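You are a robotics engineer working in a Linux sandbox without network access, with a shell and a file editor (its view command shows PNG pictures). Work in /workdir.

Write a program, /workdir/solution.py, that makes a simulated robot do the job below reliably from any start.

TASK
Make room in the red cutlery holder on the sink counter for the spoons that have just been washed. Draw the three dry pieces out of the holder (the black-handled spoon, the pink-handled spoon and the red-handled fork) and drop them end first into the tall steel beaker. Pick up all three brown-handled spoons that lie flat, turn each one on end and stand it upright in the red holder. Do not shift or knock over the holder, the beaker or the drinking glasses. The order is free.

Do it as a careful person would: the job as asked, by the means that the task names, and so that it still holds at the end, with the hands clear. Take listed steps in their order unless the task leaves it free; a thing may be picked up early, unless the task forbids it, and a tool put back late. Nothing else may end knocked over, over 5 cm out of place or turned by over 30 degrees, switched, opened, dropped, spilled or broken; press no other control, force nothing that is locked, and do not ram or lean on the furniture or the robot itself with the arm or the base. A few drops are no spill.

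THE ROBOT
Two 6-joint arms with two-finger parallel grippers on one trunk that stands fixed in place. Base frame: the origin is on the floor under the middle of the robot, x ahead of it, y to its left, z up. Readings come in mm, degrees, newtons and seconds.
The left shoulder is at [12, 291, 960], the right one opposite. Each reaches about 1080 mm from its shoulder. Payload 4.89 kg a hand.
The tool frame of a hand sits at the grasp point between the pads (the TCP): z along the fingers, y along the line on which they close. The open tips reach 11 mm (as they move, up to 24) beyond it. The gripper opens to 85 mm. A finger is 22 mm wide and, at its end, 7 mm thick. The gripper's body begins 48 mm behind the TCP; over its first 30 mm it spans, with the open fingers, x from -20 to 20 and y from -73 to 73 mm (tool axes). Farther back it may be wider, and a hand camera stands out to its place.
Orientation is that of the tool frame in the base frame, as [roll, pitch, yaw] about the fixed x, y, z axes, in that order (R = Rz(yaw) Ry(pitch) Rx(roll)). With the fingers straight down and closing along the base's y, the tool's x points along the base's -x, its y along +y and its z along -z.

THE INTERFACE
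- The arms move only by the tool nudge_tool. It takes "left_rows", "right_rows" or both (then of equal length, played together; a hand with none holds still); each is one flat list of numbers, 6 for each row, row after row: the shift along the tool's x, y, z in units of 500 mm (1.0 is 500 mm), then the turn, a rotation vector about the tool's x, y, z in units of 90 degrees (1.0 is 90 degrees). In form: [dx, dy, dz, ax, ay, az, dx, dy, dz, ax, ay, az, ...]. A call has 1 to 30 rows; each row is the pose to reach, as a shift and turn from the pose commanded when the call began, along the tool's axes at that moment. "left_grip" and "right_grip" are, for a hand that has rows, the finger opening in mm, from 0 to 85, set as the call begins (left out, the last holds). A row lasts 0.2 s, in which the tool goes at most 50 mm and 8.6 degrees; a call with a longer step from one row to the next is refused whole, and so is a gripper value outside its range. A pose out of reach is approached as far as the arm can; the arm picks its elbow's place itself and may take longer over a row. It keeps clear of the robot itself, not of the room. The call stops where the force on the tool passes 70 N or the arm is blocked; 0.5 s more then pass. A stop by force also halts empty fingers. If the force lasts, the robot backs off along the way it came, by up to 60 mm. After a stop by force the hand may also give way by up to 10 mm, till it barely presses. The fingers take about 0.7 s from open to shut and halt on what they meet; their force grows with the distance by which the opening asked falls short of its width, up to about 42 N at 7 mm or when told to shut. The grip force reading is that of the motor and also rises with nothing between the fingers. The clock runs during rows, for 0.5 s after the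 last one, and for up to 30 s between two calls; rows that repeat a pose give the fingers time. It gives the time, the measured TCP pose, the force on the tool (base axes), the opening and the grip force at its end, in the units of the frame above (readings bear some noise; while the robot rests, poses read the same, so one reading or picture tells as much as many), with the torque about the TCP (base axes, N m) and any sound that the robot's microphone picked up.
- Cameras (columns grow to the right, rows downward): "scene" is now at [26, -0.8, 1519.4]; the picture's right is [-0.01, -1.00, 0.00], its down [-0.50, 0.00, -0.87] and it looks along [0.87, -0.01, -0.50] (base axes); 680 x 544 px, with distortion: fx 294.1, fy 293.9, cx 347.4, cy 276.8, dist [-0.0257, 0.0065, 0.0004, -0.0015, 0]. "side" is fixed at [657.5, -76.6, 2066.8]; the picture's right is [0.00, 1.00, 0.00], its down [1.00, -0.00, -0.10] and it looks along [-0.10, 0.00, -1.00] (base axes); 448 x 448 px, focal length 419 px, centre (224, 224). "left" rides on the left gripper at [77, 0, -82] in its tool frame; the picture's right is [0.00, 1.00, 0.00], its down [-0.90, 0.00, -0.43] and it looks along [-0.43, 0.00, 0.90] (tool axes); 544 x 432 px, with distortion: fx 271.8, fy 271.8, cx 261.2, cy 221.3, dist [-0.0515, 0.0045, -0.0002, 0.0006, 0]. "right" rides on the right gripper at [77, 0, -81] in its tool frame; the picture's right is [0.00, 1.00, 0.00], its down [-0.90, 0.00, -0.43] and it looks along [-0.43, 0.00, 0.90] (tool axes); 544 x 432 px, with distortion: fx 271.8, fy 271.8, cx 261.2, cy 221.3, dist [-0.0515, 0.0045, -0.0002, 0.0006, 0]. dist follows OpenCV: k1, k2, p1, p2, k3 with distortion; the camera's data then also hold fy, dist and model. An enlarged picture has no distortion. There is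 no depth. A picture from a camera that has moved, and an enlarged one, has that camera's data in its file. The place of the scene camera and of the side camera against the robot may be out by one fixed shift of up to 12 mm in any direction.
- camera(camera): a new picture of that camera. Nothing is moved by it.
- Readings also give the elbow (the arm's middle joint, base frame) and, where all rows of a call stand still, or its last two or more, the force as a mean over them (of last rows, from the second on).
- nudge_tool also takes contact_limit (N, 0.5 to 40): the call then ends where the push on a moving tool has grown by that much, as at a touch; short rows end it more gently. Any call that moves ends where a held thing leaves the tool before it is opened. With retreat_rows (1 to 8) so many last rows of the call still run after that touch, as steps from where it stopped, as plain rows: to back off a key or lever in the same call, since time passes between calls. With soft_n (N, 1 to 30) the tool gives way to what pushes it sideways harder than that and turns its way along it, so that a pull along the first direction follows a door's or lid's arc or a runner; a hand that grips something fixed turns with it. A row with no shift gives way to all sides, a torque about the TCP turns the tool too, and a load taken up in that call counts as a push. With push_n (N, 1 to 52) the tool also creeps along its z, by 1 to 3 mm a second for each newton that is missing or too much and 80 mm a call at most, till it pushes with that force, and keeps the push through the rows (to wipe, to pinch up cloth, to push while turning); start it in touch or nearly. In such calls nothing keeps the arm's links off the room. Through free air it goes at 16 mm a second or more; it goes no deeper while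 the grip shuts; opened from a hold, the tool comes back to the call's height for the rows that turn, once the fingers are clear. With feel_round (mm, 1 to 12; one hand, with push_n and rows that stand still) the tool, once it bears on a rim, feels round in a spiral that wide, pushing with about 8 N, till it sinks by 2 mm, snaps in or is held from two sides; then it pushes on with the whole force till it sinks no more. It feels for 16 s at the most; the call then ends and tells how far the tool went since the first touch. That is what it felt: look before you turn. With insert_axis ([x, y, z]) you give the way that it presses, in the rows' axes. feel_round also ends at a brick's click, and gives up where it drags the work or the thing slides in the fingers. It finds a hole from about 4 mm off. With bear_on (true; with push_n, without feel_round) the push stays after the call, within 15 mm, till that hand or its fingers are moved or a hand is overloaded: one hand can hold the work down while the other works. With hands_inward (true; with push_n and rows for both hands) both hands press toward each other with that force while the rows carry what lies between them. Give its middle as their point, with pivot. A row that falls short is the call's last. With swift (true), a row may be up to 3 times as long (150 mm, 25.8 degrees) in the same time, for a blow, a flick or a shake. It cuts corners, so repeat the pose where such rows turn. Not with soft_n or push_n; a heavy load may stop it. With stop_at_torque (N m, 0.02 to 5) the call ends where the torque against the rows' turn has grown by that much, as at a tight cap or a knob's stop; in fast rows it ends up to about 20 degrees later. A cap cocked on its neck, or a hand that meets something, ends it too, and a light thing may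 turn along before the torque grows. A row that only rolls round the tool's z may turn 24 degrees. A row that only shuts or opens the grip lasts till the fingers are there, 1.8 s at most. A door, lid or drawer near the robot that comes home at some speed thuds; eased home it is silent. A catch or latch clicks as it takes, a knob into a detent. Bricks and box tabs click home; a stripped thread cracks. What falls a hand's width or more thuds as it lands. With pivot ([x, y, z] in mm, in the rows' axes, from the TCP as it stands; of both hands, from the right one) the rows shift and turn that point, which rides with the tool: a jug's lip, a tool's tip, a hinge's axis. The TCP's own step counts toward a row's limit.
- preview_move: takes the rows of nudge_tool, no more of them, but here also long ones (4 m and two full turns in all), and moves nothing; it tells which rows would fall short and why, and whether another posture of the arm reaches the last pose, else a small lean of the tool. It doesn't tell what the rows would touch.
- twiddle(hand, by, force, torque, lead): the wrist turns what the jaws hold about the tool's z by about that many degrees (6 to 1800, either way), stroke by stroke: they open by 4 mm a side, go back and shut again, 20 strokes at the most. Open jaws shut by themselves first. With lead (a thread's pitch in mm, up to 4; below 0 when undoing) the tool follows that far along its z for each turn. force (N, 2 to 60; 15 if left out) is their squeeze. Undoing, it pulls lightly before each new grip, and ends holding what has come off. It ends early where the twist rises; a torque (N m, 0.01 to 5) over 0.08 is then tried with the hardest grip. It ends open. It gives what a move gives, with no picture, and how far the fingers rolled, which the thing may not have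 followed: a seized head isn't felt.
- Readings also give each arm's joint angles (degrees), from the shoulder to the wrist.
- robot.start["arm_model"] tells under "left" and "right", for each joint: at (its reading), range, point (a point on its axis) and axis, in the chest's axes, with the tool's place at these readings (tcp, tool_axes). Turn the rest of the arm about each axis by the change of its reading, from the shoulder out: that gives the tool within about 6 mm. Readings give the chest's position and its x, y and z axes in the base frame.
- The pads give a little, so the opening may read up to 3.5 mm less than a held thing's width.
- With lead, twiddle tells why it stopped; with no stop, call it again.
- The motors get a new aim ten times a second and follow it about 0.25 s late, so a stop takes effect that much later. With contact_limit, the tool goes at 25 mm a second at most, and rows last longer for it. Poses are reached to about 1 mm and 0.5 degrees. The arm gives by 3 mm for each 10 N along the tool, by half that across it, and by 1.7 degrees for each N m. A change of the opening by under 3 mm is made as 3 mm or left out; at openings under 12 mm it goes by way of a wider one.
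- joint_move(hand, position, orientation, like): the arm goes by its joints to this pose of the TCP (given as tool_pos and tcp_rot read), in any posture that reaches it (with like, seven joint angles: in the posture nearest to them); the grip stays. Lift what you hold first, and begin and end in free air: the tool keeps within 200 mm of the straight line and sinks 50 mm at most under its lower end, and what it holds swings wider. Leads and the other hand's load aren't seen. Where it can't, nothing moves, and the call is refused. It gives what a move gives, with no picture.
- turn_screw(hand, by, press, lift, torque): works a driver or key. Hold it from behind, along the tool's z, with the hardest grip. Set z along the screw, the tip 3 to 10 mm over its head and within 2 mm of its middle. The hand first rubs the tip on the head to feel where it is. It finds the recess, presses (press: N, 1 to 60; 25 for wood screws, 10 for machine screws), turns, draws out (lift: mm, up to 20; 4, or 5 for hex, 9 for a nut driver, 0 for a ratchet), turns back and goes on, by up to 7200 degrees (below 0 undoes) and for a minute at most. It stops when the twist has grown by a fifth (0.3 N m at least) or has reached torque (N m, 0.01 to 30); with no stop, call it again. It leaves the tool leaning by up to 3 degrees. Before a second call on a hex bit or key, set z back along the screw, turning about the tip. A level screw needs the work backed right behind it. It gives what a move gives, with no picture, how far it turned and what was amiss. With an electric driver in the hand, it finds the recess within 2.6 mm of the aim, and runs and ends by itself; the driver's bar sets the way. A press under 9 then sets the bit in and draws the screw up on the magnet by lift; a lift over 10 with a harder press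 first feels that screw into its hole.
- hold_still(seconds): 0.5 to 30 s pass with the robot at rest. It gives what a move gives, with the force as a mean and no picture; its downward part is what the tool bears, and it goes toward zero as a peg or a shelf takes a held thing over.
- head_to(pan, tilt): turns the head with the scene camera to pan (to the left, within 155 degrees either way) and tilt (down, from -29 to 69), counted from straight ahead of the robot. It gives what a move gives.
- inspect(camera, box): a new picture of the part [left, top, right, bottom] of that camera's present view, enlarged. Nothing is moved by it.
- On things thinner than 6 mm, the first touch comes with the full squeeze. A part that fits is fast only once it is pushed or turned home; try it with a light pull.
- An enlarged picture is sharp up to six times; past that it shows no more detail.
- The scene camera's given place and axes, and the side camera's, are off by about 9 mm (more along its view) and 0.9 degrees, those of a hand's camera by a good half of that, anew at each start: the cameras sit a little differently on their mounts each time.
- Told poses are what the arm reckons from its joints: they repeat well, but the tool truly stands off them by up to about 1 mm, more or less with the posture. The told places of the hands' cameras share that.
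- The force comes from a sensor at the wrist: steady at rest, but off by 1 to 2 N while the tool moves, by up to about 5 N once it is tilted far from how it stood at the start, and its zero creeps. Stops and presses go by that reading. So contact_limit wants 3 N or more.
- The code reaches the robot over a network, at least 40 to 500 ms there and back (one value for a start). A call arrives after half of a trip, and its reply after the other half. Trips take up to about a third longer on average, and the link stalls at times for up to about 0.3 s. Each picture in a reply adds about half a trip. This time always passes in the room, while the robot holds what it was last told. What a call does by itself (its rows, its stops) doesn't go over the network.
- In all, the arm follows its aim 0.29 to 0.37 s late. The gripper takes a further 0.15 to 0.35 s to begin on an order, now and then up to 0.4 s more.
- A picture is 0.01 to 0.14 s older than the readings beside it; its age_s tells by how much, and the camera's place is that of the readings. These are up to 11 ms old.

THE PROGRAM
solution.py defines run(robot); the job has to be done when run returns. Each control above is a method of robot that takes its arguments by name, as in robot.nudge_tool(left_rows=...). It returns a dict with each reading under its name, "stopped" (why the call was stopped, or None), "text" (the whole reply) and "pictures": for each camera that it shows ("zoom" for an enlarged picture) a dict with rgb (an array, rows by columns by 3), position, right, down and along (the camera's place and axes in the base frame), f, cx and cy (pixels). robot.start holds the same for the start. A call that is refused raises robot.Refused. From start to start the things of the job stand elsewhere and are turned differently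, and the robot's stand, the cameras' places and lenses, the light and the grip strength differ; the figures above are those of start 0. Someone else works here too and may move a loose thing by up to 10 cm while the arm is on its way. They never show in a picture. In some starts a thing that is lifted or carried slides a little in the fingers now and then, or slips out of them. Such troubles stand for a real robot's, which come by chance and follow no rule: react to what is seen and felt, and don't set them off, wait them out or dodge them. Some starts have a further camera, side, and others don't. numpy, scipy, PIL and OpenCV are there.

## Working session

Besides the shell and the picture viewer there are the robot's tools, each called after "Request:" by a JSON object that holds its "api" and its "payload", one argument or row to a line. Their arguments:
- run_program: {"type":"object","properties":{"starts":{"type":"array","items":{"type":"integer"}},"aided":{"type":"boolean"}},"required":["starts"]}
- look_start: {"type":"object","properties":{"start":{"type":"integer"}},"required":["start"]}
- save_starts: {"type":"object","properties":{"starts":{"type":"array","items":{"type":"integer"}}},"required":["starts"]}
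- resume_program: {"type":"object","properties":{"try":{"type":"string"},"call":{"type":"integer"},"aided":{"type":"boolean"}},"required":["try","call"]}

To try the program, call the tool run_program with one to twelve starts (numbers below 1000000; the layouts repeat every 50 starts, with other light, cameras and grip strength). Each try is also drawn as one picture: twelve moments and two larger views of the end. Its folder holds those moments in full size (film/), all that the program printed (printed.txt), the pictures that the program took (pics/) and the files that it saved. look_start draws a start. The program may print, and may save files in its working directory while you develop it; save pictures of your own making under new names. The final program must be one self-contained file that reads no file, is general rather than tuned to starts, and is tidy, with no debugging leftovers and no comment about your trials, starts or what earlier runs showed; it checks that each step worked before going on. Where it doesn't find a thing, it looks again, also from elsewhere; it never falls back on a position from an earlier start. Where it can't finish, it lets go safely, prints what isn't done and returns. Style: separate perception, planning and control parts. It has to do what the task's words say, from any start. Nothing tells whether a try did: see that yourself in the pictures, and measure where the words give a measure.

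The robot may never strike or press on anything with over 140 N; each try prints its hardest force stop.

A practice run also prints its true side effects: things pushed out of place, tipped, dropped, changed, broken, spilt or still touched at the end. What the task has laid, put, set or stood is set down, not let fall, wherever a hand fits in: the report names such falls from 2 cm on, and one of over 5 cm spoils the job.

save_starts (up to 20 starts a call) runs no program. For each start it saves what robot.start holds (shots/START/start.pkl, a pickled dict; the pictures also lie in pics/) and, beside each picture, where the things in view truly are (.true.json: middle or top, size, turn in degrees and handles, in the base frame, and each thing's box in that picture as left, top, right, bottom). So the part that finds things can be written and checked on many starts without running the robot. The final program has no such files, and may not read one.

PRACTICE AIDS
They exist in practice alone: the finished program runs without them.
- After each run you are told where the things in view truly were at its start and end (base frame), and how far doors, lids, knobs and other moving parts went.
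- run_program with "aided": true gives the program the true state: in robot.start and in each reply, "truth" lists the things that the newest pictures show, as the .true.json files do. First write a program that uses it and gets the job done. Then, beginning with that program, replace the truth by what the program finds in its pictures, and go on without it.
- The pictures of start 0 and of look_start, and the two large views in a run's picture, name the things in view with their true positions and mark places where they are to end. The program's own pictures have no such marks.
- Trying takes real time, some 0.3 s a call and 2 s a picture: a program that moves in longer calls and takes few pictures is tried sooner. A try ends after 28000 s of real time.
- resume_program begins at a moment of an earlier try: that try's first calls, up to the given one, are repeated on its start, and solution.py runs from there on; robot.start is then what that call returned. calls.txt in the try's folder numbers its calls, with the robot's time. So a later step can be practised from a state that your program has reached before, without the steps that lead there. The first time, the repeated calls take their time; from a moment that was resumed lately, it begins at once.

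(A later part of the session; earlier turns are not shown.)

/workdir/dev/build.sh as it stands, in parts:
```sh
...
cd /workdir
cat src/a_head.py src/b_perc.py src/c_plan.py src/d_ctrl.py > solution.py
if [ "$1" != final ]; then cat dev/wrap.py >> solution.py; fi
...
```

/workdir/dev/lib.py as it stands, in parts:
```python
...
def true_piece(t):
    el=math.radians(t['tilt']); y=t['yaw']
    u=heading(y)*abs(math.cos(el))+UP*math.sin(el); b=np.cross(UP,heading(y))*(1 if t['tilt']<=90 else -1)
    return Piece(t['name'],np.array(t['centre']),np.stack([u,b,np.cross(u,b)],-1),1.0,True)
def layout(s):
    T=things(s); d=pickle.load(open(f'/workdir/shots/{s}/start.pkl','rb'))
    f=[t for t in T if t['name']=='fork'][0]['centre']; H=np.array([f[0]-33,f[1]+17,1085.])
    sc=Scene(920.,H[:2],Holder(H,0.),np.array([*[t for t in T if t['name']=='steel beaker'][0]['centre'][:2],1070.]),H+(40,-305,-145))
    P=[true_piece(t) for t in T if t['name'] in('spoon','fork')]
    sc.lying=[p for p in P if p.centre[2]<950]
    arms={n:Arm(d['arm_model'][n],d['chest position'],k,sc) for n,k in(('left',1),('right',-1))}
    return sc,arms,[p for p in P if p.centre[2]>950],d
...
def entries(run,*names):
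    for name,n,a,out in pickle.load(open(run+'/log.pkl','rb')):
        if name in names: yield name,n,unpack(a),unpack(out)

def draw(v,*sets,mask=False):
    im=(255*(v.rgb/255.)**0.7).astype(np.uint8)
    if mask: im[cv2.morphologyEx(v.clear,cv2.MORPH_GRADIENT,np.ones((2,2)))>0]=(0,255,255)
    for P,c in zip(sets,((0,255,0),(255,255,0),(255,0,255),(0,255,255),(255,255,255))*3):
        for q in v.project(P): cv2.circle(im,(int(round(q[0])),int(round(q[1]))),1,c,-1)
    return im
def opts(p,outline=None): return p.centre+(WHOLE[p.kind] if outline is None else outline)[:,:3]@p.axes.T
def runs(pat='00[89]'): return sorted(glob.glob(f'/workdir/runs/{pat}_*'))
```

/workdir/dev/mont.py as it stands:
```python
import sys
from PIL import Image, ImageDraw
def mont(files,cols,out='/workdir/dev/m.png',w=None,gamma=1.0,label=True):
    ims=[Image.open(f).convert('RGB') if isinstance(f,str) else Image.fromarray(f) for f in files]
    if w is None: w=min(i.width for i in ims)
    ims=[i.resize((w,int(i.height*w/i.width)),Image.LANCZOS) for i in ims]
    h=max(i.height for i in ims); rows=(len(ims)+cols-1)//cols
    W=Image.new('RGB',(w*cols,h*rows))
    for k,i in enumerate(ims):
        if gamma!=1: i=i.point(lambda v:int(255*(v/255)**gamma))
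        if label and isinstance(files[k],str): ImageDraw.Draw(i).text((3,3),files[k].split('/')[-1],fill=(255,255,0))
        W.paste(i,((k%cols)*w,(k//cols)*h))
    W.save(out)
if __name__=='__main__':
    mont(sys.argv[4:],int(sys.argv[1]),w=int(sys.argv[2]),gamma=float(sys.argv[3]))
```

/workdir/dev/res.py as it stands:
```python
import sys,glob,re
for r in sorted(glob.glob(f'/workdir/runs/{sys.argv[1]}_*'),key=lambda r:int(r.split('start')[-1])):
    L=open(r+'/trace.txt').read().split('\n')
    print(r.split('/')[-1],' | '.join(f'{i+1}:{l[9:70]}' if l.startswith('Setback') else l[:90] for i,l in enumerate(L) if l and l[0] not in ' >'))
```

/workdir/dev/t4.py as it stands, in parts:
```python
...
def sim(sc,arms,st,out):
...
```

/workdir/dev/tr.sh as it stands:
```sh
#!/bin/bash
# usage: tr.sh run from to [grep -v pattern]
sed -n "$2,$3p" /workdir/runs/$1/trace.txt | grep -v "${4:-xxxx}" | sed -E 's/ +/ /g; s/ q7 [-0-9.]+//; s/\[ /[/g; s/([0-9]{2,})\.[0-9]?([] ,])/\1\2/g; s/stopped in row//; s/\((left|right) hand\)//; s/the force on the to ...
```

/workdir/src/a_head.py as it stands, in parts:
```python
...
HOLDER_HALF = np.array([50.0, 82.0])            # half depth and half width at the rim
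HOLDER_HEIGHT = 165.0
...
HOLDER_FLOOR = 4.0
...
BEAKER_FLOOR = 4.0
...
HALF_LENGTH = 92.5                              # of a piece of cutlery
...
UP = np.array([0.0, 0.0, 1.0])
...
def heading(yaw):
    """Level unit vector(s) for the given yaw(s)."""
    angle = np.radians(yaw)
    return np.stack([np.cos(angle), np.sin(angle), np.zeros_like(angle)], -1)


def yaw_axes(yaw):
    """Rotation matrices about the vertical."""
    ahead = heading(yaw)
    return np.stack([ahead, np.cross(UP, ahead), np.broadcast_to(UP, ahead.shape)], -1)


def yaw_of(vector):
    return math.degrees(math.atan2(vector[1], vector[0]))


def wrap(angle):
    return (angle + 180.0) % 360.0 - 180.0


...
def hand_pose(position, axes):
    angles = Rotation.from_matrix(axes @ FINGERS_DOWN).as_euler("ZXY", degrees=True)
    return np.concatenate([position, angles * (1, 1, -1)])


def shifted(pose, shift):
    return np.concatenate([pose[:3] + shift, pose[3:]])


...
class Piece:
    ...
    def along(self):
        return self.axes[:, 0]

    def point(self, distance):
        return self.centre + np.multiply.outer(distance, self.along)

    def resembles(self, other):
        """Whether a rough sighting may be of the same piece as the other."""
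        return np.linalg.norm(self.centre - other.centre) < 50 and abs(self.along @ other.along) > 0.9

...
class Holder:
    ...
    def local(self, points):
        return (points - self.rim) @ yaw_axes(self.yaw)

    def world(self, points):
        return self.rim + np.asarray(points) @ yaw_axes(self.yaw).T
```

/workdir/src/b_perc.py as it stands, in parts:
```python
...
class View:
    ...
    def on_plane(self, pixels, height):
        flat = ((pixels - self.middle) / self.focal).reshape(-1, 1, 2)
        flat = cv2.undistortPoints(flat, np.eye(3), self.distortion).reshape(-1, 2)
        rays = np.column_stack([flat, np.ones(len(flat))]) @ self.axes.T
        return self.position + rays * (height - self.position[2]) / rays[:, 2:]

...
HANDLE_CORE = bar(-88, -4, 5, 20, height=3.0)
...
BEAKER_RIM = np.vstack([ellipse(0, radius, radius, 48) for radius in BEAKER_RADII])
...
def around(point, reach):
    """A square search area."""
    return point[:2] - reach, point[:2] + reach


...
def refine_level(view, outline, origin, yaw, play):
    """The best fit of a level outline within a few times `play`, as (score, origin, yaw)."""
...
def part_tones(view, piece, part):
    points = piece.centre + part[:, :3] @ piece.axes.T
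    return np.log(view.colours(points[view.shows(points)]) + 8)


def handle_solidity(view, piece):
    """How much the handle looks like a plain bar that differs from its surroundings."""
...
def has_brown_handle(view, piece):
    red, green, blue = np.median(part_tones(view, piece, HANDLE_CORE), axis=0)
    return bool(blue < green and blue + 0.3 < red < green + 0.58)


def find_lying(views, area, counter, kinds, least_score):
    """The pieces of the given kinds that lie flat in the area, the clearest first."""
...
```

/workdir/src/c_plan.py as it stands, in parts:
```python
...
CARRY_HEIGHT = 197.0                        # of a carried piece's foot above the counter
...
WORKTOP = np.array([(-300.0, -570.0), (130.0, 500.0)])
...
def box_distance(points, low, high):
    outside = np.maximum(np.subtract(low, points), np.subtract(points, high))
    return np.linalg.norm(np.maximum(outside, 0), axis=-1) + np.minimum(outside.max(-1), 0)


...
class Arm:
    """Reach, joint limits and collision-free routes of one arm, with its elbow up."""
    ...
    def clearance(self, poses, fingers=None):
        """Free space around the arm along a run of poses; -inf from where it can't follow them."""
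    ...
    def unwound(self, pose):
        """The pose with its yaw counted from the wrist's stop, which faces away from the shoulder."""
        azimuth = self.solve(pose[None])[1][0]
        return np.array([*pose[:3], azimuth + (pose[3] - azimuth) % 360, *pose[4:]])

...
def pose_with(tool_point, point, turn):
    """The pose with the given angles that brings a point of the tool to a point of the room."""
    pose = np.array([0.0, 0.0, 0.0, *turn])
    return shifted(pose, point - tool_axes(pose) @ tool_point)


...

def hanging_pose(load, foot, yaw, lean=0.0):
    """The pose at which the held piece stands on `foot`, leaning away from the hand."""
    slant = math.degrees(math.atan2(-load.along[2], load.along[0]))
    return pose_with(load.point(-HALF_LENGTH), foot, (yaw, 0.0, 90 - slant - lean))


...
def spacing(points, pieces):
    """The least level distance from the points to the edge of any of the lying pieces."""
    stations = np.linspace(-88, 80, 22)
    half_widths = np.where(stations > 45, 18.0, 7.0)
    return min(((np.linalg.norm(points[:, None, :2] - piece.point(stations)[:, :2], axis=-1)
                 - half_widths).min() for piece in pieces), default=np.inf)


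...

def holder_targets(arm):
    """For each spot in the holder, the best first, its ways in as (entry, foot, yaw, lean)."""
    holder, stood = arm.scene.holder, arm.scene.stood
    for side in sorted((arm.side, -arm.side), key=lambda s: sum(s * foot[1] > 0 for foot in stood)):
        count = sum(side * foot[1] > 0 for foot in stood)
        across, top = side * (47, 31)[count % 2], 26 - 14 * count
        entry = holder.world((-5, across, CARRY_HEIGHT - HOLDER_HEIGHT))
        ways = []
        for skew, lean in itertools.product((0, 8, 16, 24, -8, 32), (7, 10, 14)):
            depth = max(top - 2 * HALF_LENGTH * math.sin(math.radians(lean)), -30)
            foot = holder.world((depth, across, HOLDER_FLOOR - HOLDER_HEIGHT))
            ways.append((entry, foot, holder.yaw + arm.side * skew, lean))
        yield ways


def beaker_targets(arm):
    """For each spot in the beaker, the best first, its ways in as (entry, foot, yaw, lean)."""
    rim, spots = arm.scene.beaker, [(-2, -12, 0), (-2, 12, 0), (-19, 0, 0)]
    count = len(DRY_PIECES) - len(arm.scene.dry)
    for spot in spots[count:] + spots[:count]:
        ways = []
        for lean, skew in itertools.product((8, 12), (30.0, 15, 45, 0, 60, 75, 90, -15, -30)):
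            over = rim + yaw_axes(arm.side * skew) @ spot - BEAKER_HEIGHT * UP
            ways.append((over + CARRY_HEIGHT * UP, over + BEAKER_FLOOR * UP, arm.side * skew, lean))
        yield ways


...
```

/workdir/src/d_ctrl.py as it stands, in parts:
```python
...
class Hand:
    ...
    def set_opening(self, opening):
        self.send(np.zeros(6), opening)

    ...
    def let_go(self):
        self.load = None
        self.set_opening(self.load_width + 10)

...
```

```bash
cd /workdir && python3 dev/res.py 013; n=$(grep -n "something was" runs/013_start12/trace.txt | cut -d: -f1); dev/tr.sh 013_start12 $((n-50)) $((n+24))
```

```text
013_start5 Done.
013_start7 Done.
013_start8 Done.
013_start10 Done.
013_start12 77:something was in the way 79 mm above the goal | Done.
013_start14 150:a spoon slipped out of the fingers | Done.
013_start17 Done.
013_start20 Done.
 #26 t57 r [664 -13 1133 -8.1 0. 47] o 85 F [-0.5, -1.1, 0.8] 
 find_holder 1.2s [790 -30 1084] y-0.0 
 find_standing 6.2s spoon[802 -12 1011] y16 e70 s0.91; spoon[789 -48 1009] y-3 e66 s0.86 
 #28 t66 r [664 -13 1133 -7.9 0.1 47] o 38 F [-0.5, -0.8, 0.7] 
 #29 t68 r [792 -49 1150 -2.7 0.2 51] o 38 F [-0.6, -0.3, 0.9] 
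 #30 t71 r [814 -49 1109 -2.1 0.2 52] o 38 F [-0.8, -0.9, 0.8] 
 #31 t72 r [814 -49 1109 -2.2 0.2 52] o 30 F [-0.9, -0.8, 1.1] 
 #32 t76 r [767 -68 1310 -12 0.4 76] o 30 F [-0.7, -0.4, 0.3] 
> deliver
 T spoo(785,-72,1210 y170 t91 f1118)
 find_held 0.4s spoon[785 -73 1204] y166 e89 s0.74 was spoon[784 -72 1208 ] y-76 e90 s0.86
 #34 t80 r [619 -126 1288 -18 0.1 2.2] o 30 F [0.1, -0.3, -0.1] 
 #35 t83 r [619 -125 1152 -89 -0.3 25] o 30 F [0.2, 0.4, 0.7] 
 T spoo(619,-60,1075 y-89 t40 f1012)
 find_beaker 0.4s [620 -245 1069] 
 #37 t89 r [598 -245 1314 -30 0.4 75] o 30 F [-0.7, 0.3, 0.7] 
 T spoo(613,-253,1214 y151 t91 f1121)
 find_held 0.5s spoon[613 -254 1209] y125 e90 s0.83 was spoon[612 -254 1208] y133 e90 s0.74
 #39 t91 r [599 -244 1314 -29 -0.3 75] o 30 F [-0.6, 0.1, 0.9] 
 #40 t95 r [610 -251 1223 -29 -0.2 71] o 30 F [-0.2, -0.2, 0.7] 
 #41 t100 r [622 -258 1135 -30 0.2 67] o 30 F [-0.7, -0.1, 0.6] 
 #42 t103 r [622 -257 1117 -30 -0.2 67] o 30 F [-0.4, 0.0, 0.9]  12 : TOUCH
 T spoo(624,-259,1016 y-27 t82 f924)
 find_beaker 0.6s None 
 #44 t105 r [622 -257 1117 -30 -0.2 67] o 39 F [-0.3, 0.3, 1.1] 
 #45 t106 r [591 -240 1173 -30 -0.2 67] o 40 F [-0.3, -0.1, 0.7] 
> draw
 #46 t109 r [658 -62 1092 6.2 -0.1 65] o 84 F [-0.7, -1.3, 0.3] 
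 T spoo(624,-248,1007 y-39 t61 f924)
 find_holder 1.2s [790 -31 1084] y0.2 
 #48 t112 r [665 -14 1134 -7.7 0.1 47] o 84 F [-0.9, -0.9, 0.7] 
 find_holder 1.3s [789 -30 1084] y0.1 
 find_standing 5.6s spoon[801 -12 1011] y14 e70 s0.92; fork[820 -47 1016] y-2 e81 s0.88 
 #50 t120 r [664 -14 1133 -7.6 0.1 47] o 38 F [-0.1, -0.7, 0.5] 
 #51 t122 r [796 -9. 1152 4.8 -0.7 52] o 38 F [-0.6, -1.2, 0.5] 
 #52 t126 r [818 -5.4 1109 4.7 -0.7 52] o 38 F [-0.7, -1.0, 0.6] 
 #53 t127 r [818 -5.4 1109 4.7 -0.7 51] o 31 F [-0.6, -1.3, 0.7] 
 #54 t131 r [767 10 1307 -5.2 0.4 71] o 31 F [-0.8, -0.4, 0.2] 
> deliver
 T spoo(786,6,1211 y112 t91 f1118)
 find_held 0.4s spoon[786 4.5 1205] y101 e88 s0.66 was spoon[784 9.5 1209] y-147 e89 s0.92
 #56 t136 r [619 -125 1152 -90 0. 25] o 30 F [0.7, 0.5, 0.3] 
 T spoo(620,-70,1072 y-90 t46 f1002)
 find_beaker 0.5s [620 -245 1069] 
 #58 t141 r [613 -217 1310 -29 0.2 71] o 30 F [-0.1, 0.3, 0.7] 
 T spoo(634,-228,1215 y153 t94 f1122)
 find_held 0.4s spoon[634 -230 1208] y153 e87 s0.73 was spoon[627 -230 1208] y60 e87 s0.66
 #60 t143 r [609 -223 1312 -30 -0. 67] o 30 F [-0.1, -0.2, 0.9] 
 #61 t147 r [621 -230 1223 -29 -0.3 64] o 30 F [-0.4, -0.2, 0.9] 
 #62 t149 r [624 -232 1199 -30 0.1 62] o 30 F [-0.3, -0.4, 2.2]  7 : TOUCH
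Setback: something was in the way 79 mm above the goal
 #63 t152 r [625 -233 1339 -30 0. 62] o 30 F [-0.4, -0.4, 0.2] 
> deliver
 T spoo(632,-237,1241 y-31 t85 f1149)
 find_held 0.5s spoon[631 -237 1236] y-32 e84 s0.59 was spoon[631 -237 1234] y-30 e85 s0.73
 #65 t156 r [620 -124 1152 -90 0.1 24] o 30 F [0.3, 0.1, 0.4] 
 T spoo(621,-71,1070 y-90 t47 f998)
 find_beaker 0.4s [620 -245 1069] 
 #67 t161 r [589 -227 1311 -29 0.2 67] o 30 F [-0.4, -0.4, 0.8] 
 T spoo(604,-235,1215 y-161 t90 f1122)
 find_held 0.5s spoon[603 -235 1210] y-108 e89 s0.67 was spoon[603 -236 1209] y-95 e90 s0.59
 #69 t163 r [588 -227 1310 -30 -0.2 68] o 30 F [-0.1, -0.3, 0.8] 
 #70 t168 r [600 -234 1218 -29 -0.1 64 ] o 30 F [-0.4, -0.1, 1.1] 
 #71 t172 r [611 -240 1132 -30 0.1 60] o 30 F [-0.4, 0.0, 0.8] 
 #72 t175 r [611 -241 1114 -29 0.1 60 ] o 30 F [-0.2, -0.3, 1.0]  12 : TOUCH
 T spoo(638,-253,1013 y-41 t71 f924) spoo(614,-242,1016 y-32 t82 f924)
 find_beaker 0.5s None 
 #74 t177 r [611 -241 1114 -29 0.1 60 ] o 42 F [-0.1, 0.0, 0.9] 
 #75 t178 r [582 -223 1168 -29 0.1 60 ] o 42 F [0.2, -0.1, 0.8] 
> draw
 #76 t181 r [657 -64 1092 5.9 -0.3 65] o 85 F [-0.7, -1.2, 0.5] 
 T spoo(637,-252,1012 y-39 t70 f924) spoo(625,-238,1009 y-20 t64 f923)
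 find_holder 1.2s [790 -30 1084] y0.6 
 #78 t184 r [665 -14 1133 -7.4 0.3 47] o 85 F [-0.6, -0.8, 0.4] 
 find_holder 1.2s [789 -30 1084] y0.1 
```

```bash
cd /workdir && python3 - <<'E'
import re
p='src/c_plan.py'; s=open(p).read()
s=s.replace('''def hanging_pose(load, foot, yaw, lean=0.0):
    """The pose at which the held piece stands on `foot`, leaning away from the hand."""
    slant = math.degrees(math.atan2(-load.along[2], load.along[0]))
    return pose_with(load.point(-HALF_LENGTH), foot, (yaw, 0.0, 90 - slant - lean))
''','''def hanging_pose(load, foot, yaw, lean=(0.0, 0.0)):
    """The pose at which the held piece stands on `foot`, leaning away from the hand and to the right."""
    slant = math.degrees(math.atan2(-load.along[2], load.along[0]))
    return pose_with(load.point(-HALF_LENGTH), foot, (yaw, lean[1], 90 - slant - lean[0]))
''')
a=s.index('def holder_targets'); b=s.index('def beaker_targets')
s=s[:a]+'''def holder_targets(arm):
    """For each spot in the holder, the best first, its ways in as (entry, foot, yaw, lean).

    The fingers end a little below the rim and need a compartment's whole width to open. So they keep
    to its middle, and only the feet of the spoons are set apart.
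    """
    holder, stood = arm.scene.holder, arm.scene.stood
    counts = {side: sum(side * foot[1] > 0 for foot in stood) for side in (arm.side, -arm.side)}
    for spread, side in itertools.product((8, 20), sorted(counts, key=counts.get)):
        middle, aside = side * (HOLDER_HALF[1] / 2 - 1), side * spread * (-1) ** counts[side]
        roll = math.degrees(math.atan(aside / (HOLDER_HEIGHT - HOLDER_FLOOR)))
        entry = holder.world((-5, middle + aside / 2, CARRY_HEIGHT - HOLDER_HEIGHT))
        ways = []
        for skew, lean in itertools.product(arm.side * np.array([0, 8, 16, 24, -8, 32]), (7, 10, 14)):
            depth = max(26 - 14 * counts[side] - 2 * HALF_LENGTH * math.sin(math.radians(lean)), -30)
            across = middle + aside + 14 * math.sin(math.radians(skew))
            foot = holder.world((depth, across, HOLDER_FLOOR - HOLDER_HEIGHT))
            ways.append((entry, foot, holder.yaw + skew, (lean, roll)))
        yield ways


'''+s[b:]
s=s.replace("ways.append((over + CARRY_HEIGHT * UP, over + BEAKER_FLOOR * UP, arm.side * skew, lean))","ways.append((over + CARRY_HEIGHT * UP, over + BEAKER_FLOOR * UP, arm.side * skew, (lean, 0)))")
open(p,'w').write(s)
p='src/d_ctrl.py'; s=open(p).read()
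s=s.replace("self.set_opening(self.load_width + 10)","self.set_opening(self.opening + 9)")
open(p,'w').write(s)
E
cat dev/t4.py
```

```text
from lib import *
def sim(sc,arms,st,out):
    A=arms['right']; F=finger_spheres(85); cur=rest_pose(-1)
    def go(A,cur,goals,f,tag):
        for g in goals[:5]:
            if A.route(cur,g,f): return g
        out.append('NOWAY'+tag); return cur
    if st: cur=go(A,cur,overhead_views(A,sc.tray+130*UP,cur,None,F),F,'tray')
    for k in range(len(st)):
        for e,b in HOLDER_VIEW_SETS[k]: cur=go(A,cur,holder_views(A,e,b,cur,F),F,f'view{b}')
        pl=next(drawing_plans(A,st),None)
        if pl is None: out.append('NOGRIP'); continue
        p,g=pl; st.remove(p); p.washed=False; go(A,cur,[g.before],finger_spheres(g.opening),'grip')
        L=as_gripped(p,g.at); i=next(insertions(A,L),None); f=finger_spheres(30,L)
        cur=go(A,g.after,overhead_views(A,sc.beaker,g.after,L,f),f,'bview'); o=f"v{cur[3]:.0f}/{cur[5]:.0f}o{sc.overhang(L.out_of_tool(cur).centre):.0f}" if k==0 else ''
        if i: go(A,cur,[i[0]],f,'entry'); cur=withdrawn(i[1]); sc.note_delivered(p)
        out.append(o+(f">{i[0][3]:.0f}" if i else 'NOINS'))
    sc.dry=[]
    for _ in range(8):
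        if not sc.lying: break
        B,p=next_to_pick([A]+[a for a in arms.values() if a is not A],sc.lying)
        if B is not A: go(A,cur,[rest_pose(A.side)],F,'rest'); cur=rest_pose(B.side); A=B
        o='rl'[A.side>0]
        cur=go(A,cur,overhead_views(A,p.centre,cur,None,F),F,'over'); sc.lying.remove(p)
        g=upending_grip(A,p,sc.lying); up=bool(g); g=g or shifting_grip(A,p,sc.lying)
        if not g: out.append('NOTAKE'); continue
        go(A,cur,[g.before],finger_spheres(g.opening),'hover'); p.centre[2]=924
        L=as_gripped(p,g.at); f=finger_spheres(g.width,L)
        if up:
            cur=go(A,g.after,holder_views(A,42,0,g.after,f),f,'hview'); i=next(insertions(A,L)); go(A,cur,[i[0]],f,'entry'); cur=withdrawn(i[1])
            sc.note_delivered(L.out_of_tool(i[1])); o+=f"{-g.at[5]:.0f}({sc.stood[-1][0]:.0f},{sc.stood[-1][1]:.0f})"
        else:
            pose,q=laying_plan(A,L,g.after,sc.lying); cur=go(A,g.after,[shifted(pose,HOVER*UP)],f,'lay'); sc.lying.append(q)
            o+=f'T{wrap(yaw_of(q.along)-yaw_of(p.along)):.0f}d{np.linalg.norm(q.centre-p.centre):.0f}'+(f'p{g.at[5]:.0f}' if g.at[5] else '')
        out.append(o)
    if sc.lying: out.append('LEFT')
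if __name__=='__main__':
  for s in range(int(sys.argv[1]),30,2):
    sc,arms,st,d=layout(s); out=[]; t0=time.time(); sim(sc,arms,st,out)
    print(s,' '.join(out),round(time.time()-t0),flush=True)
```

```bash
cd /workdir && cat > dev/t5.py <<'E'
from t4 import *
import collections
seed=int(sys.argv[1]); rng=np.random.default_rng(seed); N=int(sys.argv[2]); bad=0; cnt=collections.Counter()
def gap(sc,p):
    pts=p.point(np.linspace(-92,92,20))
    return min(box_distance(sc.holder.local(pts)[:,:2],-HOLDER_HALF,HOLDER_HALF).min(),np.linalg.norm((pts-sc.beaker)[:,:2],axis=1).min()-52,np.linalg.norm((pts-sc.tray)[:,:2],axis=1).min()-125)
for it in range(N):
    s=int(rng.integers(30)); sc,arms,st,d=layout(s); k=rng.integers(3); p=sc.lying[k]; oth=[q for q in sc.lying if q is not p]
    while True:
        q=replace(p,centre=p.centre+heading(rng.uniform(0,360))*rng.uniform(40,100),axes=yaw_axes(rng.uniform(0,360)))
        pts=q.point(np.linspace(-92,92,20)); l=pts[:,:2]-sc.origin
        if gap(sc,q)>15 and spacing(pts,oth)>15 and (l>WORKTOP[0]).all() and (l<WORKTOP[1]+(0,30)).all(): break
    sc.lying[k]=q; out=[]; t0=time.time(); info=f"{s} {q.centre[:2]-sc.origin} y{yaw_of(q.along):.0f} gap{gap(sc,q):.0f} bk{sc.beaker[:2]-sc.origin}"
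    sim(sc,arms,[],out); cnt[len(out)]+=1
    if any(o.startswith('NO') or o=='LEFT' for o in out) or time.time()-t0>25: bad+=1; print(info,' '.join(out),round(time.time()-t0),flush=True)
print('bad',bad,N,cnt)
E
cd dev; (timeout 560 python3 t5.py 0 100 > /tmp/a0 2>&1 &  timeout 560 python3 t5.py 1 100 > /tmp/a1 2>&1; wait); cat /tmp/a0 /tmp/a1
```

```text
6 [-134.9  -78.2] y-18 gap22 bk[-245. -303.] l32(-19,48) lT60d208 l32(-19,-48) NOWAYlay lT120d25 l32(-11,32) 8
29 [-84.3 333.9] y30 gap236 bk[-212. -192.] NOWAYlay rT-180d230 l32(-19,48) lT-90d0 l32(-19,-48) lT120d115 l32(-11,32) 15
```

```bash
cd /workdir/dev && cat > t6.py <<'E'
from t4 import *
real=Arm.route
def route(self,a,b,f):
    t=time.time(); r=real(self,a,b,f)
    if r is None:
        print('fail',self.side,a,b,self.unwound(a)[3],self.unwound(b)[3],self.clearance(a[None],f),self.clearance(b[None],f),time.time()-t)
        for P in (a,b):
            print([round(float(self.clearance(shifted(P,h*UP)[None],f)[0]),0) for h in range(0,400,25)])
    return r
Arm.route=route
for s,c,y in((6,(-134.9,-78.2),-18),(29,(-84.3,333.9),30)):
  for k in range(3):
    sc,arms,st,d=layout(s); c0=np.array(c)+sc.origin
    if not 39<np.linalg.norm(sc.lying[k].centre[:2]-c0)<101: continue
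    sc.lying[k]=replace(sc.lying[k],centre=np.append(c0,924),axes=yaw_axes(float(y))); out=[]; sim(sc,arms,[],out); print(s,k,out)
E
python3 t6.py
```

```text
fail 1 [689.9 -53.3 988.2 162.    0.    0. ] [693.8 -52.9 988.2 282.    0.   -0. ] 162.0 282.0 [9.5] [19.2] 0.44267797470092773
[9.0, 9.0, 9.0, 9.0, 9.0, 9.0, 11.0, -inf, -inf, -inf, -inf, -inf, -inf, -inf, -inf, -inf]
[19.0, 19.0, 19.0, 27.0, 43.0, 61.0, 72.0, -inf, -inf, -inf, -inf, -inf, -inf, -inf, -inf, -inf]
6 2 ['l32(-19,48)', 'lT60d208', 'l32(-19,-48)', 'NOWAYlay', 'lT120d26', 'l32(-11,32)']
fail -1 [514.  -20.  988.2 180.    0.    0. ] [649.5 185.6 988.2 360.    0.   -0. ] 180.0 360.0 [19.4] [22.7] 3.33784818649292
[19.0, 19.0, 19.0, 27.0, 43.0, 62.0, 62.0, 69.0, 82.0, 100.0, 120.0, 141.0, 164.0, 187.0, 210.0, -inf]
[23.0, 23.0, 23.0, -inf, -inf, -inf, -inf, -inf, -inf, -inf, -inf, -inf, -inf, -inf, -inf, -inf]
29 0 ['NOWAYlay', 'rT-180d230', 'l32(-19,48)', 'lT-90d0', 'l32(-19,-48)', 'lT120d115', 'l32(-11,32)']
```

```bash
cd /workdir/dev && cat > m1.py <<'E'
from lib import *
pat=sys.argv[1]
for r in runs(pat):
    o=[]
    for name,n,a,out in entries(r,'find_held'):
        v=a[0]; t=part_tones(v,out,HANDLE_CORE); R,G,B=np.median(t,axis=0)
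        o.append(f"{'B' if out.washed else out.kind[0]}{R-G:.2f}/{G-B:.2f}"+('' if out.kind=='fork' or has_brown_handle(v,out)==out.washed else '!!'))
    print(r[-10:],' '.join(x for x in o[::2] if x[0]!='f'))
E
python3 m1.py 013; cd ..; for f in find_standing find_lying find_held; do echo $f; cat runs/013_*/trace.txt | grep "^   $f" | sed 's/was.*//' | grep -o " s0\.[0-9]*" | sort | uniq -c | awk '{printf "%s:%s ",$2,$1}'; echo; done
```

```text
13_start10 s0.76/-0.27 s0.20/0.03 B0.29/0.25 B0.34/0.25 B0.28/0.26
13_start12 s0.72/-0.35 s0.16/-0.03 s-0.02/-0.02 B0.23/0.17 B0.24/0.19 B0.24/0.22
13_start14 s0.80/-0.28 s0.19/0.00 B0.32/0.19 B0.33/0.20 B0.29/0.15
13_start17 s0.77/-0.37 s0.18/-0.04 B0.27/0.21 B0.29/0.18 B0.29/0.19
13_start20 s0.74/-0.29 s0.13/0.00 B0.26/0.21 B0.27/0.21 B0.27/0.20
013_start5 s0.77/-0.25 s0.27/0.03 B0.37/0.34 B0.35/0.33 B0.27/0.32
013_start7 s0.64/-0.39 s0.11/-0.08 B0.21/0.22 B0.25/0.21 B0.24/0.22
013_start8 s0.82/-0.26 s0.27/0.03!! B0.38/0.31 B0.39/0.31 B0.29/0.26
find_standing
s0.81:1 s0.82:2 s0.83:3 s0.84:2 s0.85:4 s0.86:3 s0.87:3 s0.88:5 s0.89:2 s0.90:3 s0.91:6 s0.92:4 s0.93:2 
find_lying
s0.34:2 s0.35:3 s0.36:1 s0.37:1 s0.38:2 s0.40:1 s0.41:2 s0.43:1 s0.44:2 s0.47:1 s0.48:1 s0.52:1 s0.55:1 s0.61:2 s0.62:2 s0.63:1 s0.64:1 s0.68:3 s0.69:3 s0.70:5 s0.72:5 s0.73:1 s0.74:5 s0.75:2 s0.76:5 s0.77:6 s0.78:3 s0.79:4 s0.80:6 s0.81:6 s0.82:7 s0.83:1 s0.84:3 s0.85:1 s0.86:2 s0.88:1 
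find_held
s0.53:2 s0.55:1 s0.56:1 s0.57:1 s0.58:1 s0.59:2 s0.60:4 s0.61:6 s0.62:5 s0.63:6 s0.64:5 s0.65:3 s0.66:7 s0.67:8 s0.68:4 s0.69:4 s0.70:8 s0.71:4 s0.72:5 s0.73:7 s0.74:1 s0.75:2 s0.76:1 s0.77:2 s0.79:2 s0.83:3 s0.84:1 s0.85:1 s0.87:1 
```

```bash
cd /workdir/dev && cat > m2.py <<'E'
from lib import *
pat=sys.argv[1]; ims=[]; S=[]; FP=[]
for r in runs(pat):
    for name,n,a,out in entries(r,'find_lying'):
        if len(a[0])>1: continue
        v=a[0][0]; T=[true_piece(t) for t in v.truth if t['name'] in('spoon','fork') and t['centre'][2]<940]
        spot=np.mean(a[1],axis=0)
        for t in T:
            d=np.linalg.norm(t.centre[:2]-spot)
            m=[p for p in out if p.resembles(t)]
            if d<45:
                S.append((round(m[0].score,2) if m else 0,r[-10:],n,*((np.round((m[0].centre-t.centre)@t.axes,1)[:2],round(wrap(yaw_of(m[0].along)-yaw_of(t.along)))) if m else ()),v,m,t))
        for p in out:
            if not any(p.resembles(t) for t in T): FP.append((r[-10:],n,round(p.score,2),p.centre))
S.sort(key=lambda x:x[0])
for s in S[:6]: print(s[:-3]); ims.append(draw(s[-3],*[opts(p) for p in s[-2]]))
print(len(S),'FP',FP); print('max err',np.abs([s[3] for s in S if s[0]]).max(0),max(abs(s[4]) for s in S if s[0]))
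mont(ims,'/tmp/m.png',3)
E
sed -n 1,12p mont.py; python3 m2.py 013
```

```text
import sys
from PIL import Image, ImageDraw
def mont(files,cols,out='/workdir/dev/m.png',w=None,gamma=1.0,label=True):
    ims=[Image.open(f).convert('RGB') if isinstance(f,str) else Image.fromarray(f) for f in files]
    if w is None: w=min(i.width for i in ims)
    ims=[i.resize((w,int(i.height*w/i.width)),Image.LANCZOS) for i in ims]
    h=max(i.height for i in ims); rows=(len(ims)+cols-1)//cols
    W=Image.new('RGB',(w*cols,h*rows))
    for k,i in enumerate(ims):
        if gamma!=1: i=i.point(lambda v:int(255*(v/255)**gamma))
        if label and isinstance(files[k],str): ImageDraw.Draw(i).text((3,3),files[k].split('/')[-1],fill=(255,255,0))
        W.paste(i,((k%cols)*w,(k//cols)*h))
(np.float64(0.61), '13_start17', 163, array([0.5, 0.3]), 0)
(np.float64(0.61), '013_start5', 144, array([-0.9,  0.1]), 0)
(np.float64(0.63), '013_start5', 105, array([-0.8,  0.4]), 0)
(np.float64(0.69), '013_start7', 160, array([-0.8,  0.4]), 0)
(np.float64(0.7), '13_start10', 167, array([-0.7, -0.7]), 0)
(np.float64(0.7), '13_start12', 114, array([0.6, 0.2]), 0)
41 FP []
max err [2.4 1.9] 2Traceback (most recent call last):
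  File "/workdir/dev/m2.py", line 18, in <module>
    mont(ims,'/tmp/m.png',3)
    ~~~~^^^^^^^^^^^^^^^^^^^^
  File "/workdir/dev/mont.py", line 7, in mont
    h=max(i.height for i in ims); rows=(len(ims)+cols-1)//cols
                                        ~~~~~~~~^~~~~
TypeError: unsupported operand type(s) for +: 'int' and 'str'
```

```bash
cd /workdir/dev && sed -i "s#mont(ims,'/tmp/m.png',3)#mont(ims[:3],3)#" m2.py && cat >> m2.py <<'E'
for s in S[:6]:
    if s[0]: print(round(handle_solidity(s[-3],s[-2][0]),2),end=' ')
E
python3 m2.py 013 | tail -1
```

```text
0.85 0.93 0.97 1.0 0.98 0.98 
```

View /workdir/dev/m.png

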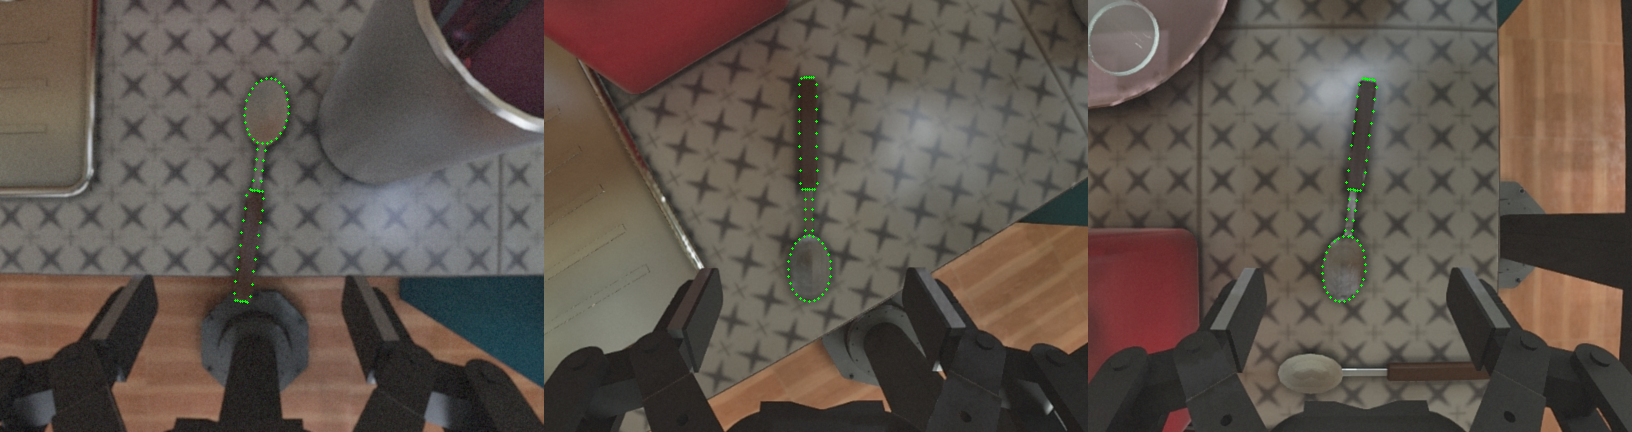

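```bash
cd /workdir/dev && cat > m3.py <<'E'
from lib import *
FP=[]
for r in runs('013')[int(sys.argv[1])::2]:
    V=[(n,a[0]) for name,n,a,out in entries(r,'look') if a[0].distortion.any() and a[1] is None]
    for n,v in V:
        T=[true_piece(t) for t in v.truth if t['name'] in('spoon','fork') and t['centre'][2]<940]
        spot=v.on_plane(np.array([[272.,190.]]),920)[0]
        for p in find_lying([v],around(spot,260),920,{'spoon','fork'},0.25):
            m=[t for t in T if p.resembles(t)]
            if not m or np.linalg.norm(m[0].centre-p.centre)>8 or m[0].along@p.along<0.9 or p.kind!='spoon': FP.append((round(float(p.score),2),r[-7:],n,p.kind,bool(m)))
print(sorted(FP)[::-1][:8])
E
python3 m3.py 0 & python3 m3.py 1; wait
```

```text
[(0.42, 'start20', 113, 'fork', False), (0.38, 'start20', 21, 'spoon', False), (0.36, 'start14', 190, 'spoon', False), (0.36, 'start10', 152, 'fork', False), (0.36, '_start7', 123, 'spoon', False), (0.34, 'start20', 21, 'spoon', False), (0.34, 'start10', 21, 'spoon', False), (0.34, '_start7', 123, 'fork', False)]
[(0.4, '_start5', 21, 'spoon', False), (0.39, 'start12', 187, 'spoon', False), (0.39, '_start5', 21, 'spoon', False), (0.37, 'start12', 21, 'spoon', False), (0.36, 'start17', 104, 'spoon', False), (0.34, 'start12', 187, 'fork', False), (0.33, 'start17', 21, 'spoon', False), (0.33, 'start12', 187, 'spoon', False)]
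```

```bash
cd /workdir/dev && cat > m4.py <<'E'
from lib import *
ims=[]
for r in runs('013'):
    last=None; o=[]
    for name,n,a,out in entries(r,'find_beaker','find_holder'):
        v=a[0][0]
        if not hasattr(v,'hand_pose'): continue
        c=np.mean(a[1],axis=0)
        if np.linalg.norm(v.hand_pose[:2]-c)<70 and v.hand_pose[2]<1130:
            if name=='find_beaker':
                rim=np.append(c,a[2]+150); s,p,_=refine_level(v,BEAKER_RIM,rim,0.,2.)
                neg=max(refine_level(v,BEAKER_RIM,rim+heading(y)*d,0.,2.)[0] for y in(0.,90.,180.,270.) for d in (30,70))
                o.append(f'b{s:.2f}/{neg:.2f}/{np.linalg.norm(p-rim):.0f}')
                if len(ims)<2: ims.append(draw(v,p+BEAKER_RIM[:,:3]))
            else: o.append('h'+('-' if out is None else f'{np.linalg.norm(out.rim[:2]-c):.0f}'))
            if name=='find_holder' and len(ims)==2: ims.append(draw(v))
    print(r[-8:],*o)
mont(ims,3)
E
python3 m4.py
```

```text
_start10 b0.34/0.24/1 b0.44/0.29/1 b0.43/0.23/1 h1 h1 h-
_start12 b0.33/0.15/1 b0.35/0.31/1 b0.46/0.23/2 h- h1 h0
_start14 b0.34/0.20/3 b0.35/0.26/2 b0.50/0.20/0 h1 h1 h1
_start17 b0.35/0.37/1 b0.30/0.36/2 b0.49/0.27/1 h1 h- h0
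_start20 b0.38/0.26/5 b0.31/0.31/6 b0.51/0.35/0 h2 h2 h2
3_start5 b0.34/0.24/3 b0.25/0.27/1 b0.51/0.25/1 h1 h1 h2
3_start7 b0.33/0.18/2 b0.26/0.25/3 b0.53/0.25/1 h1 h1 h1
3_start8 b0.30/0.14/3 b0.22/0.28/2 b0.45/0.29/1 h2 h1 h1
```

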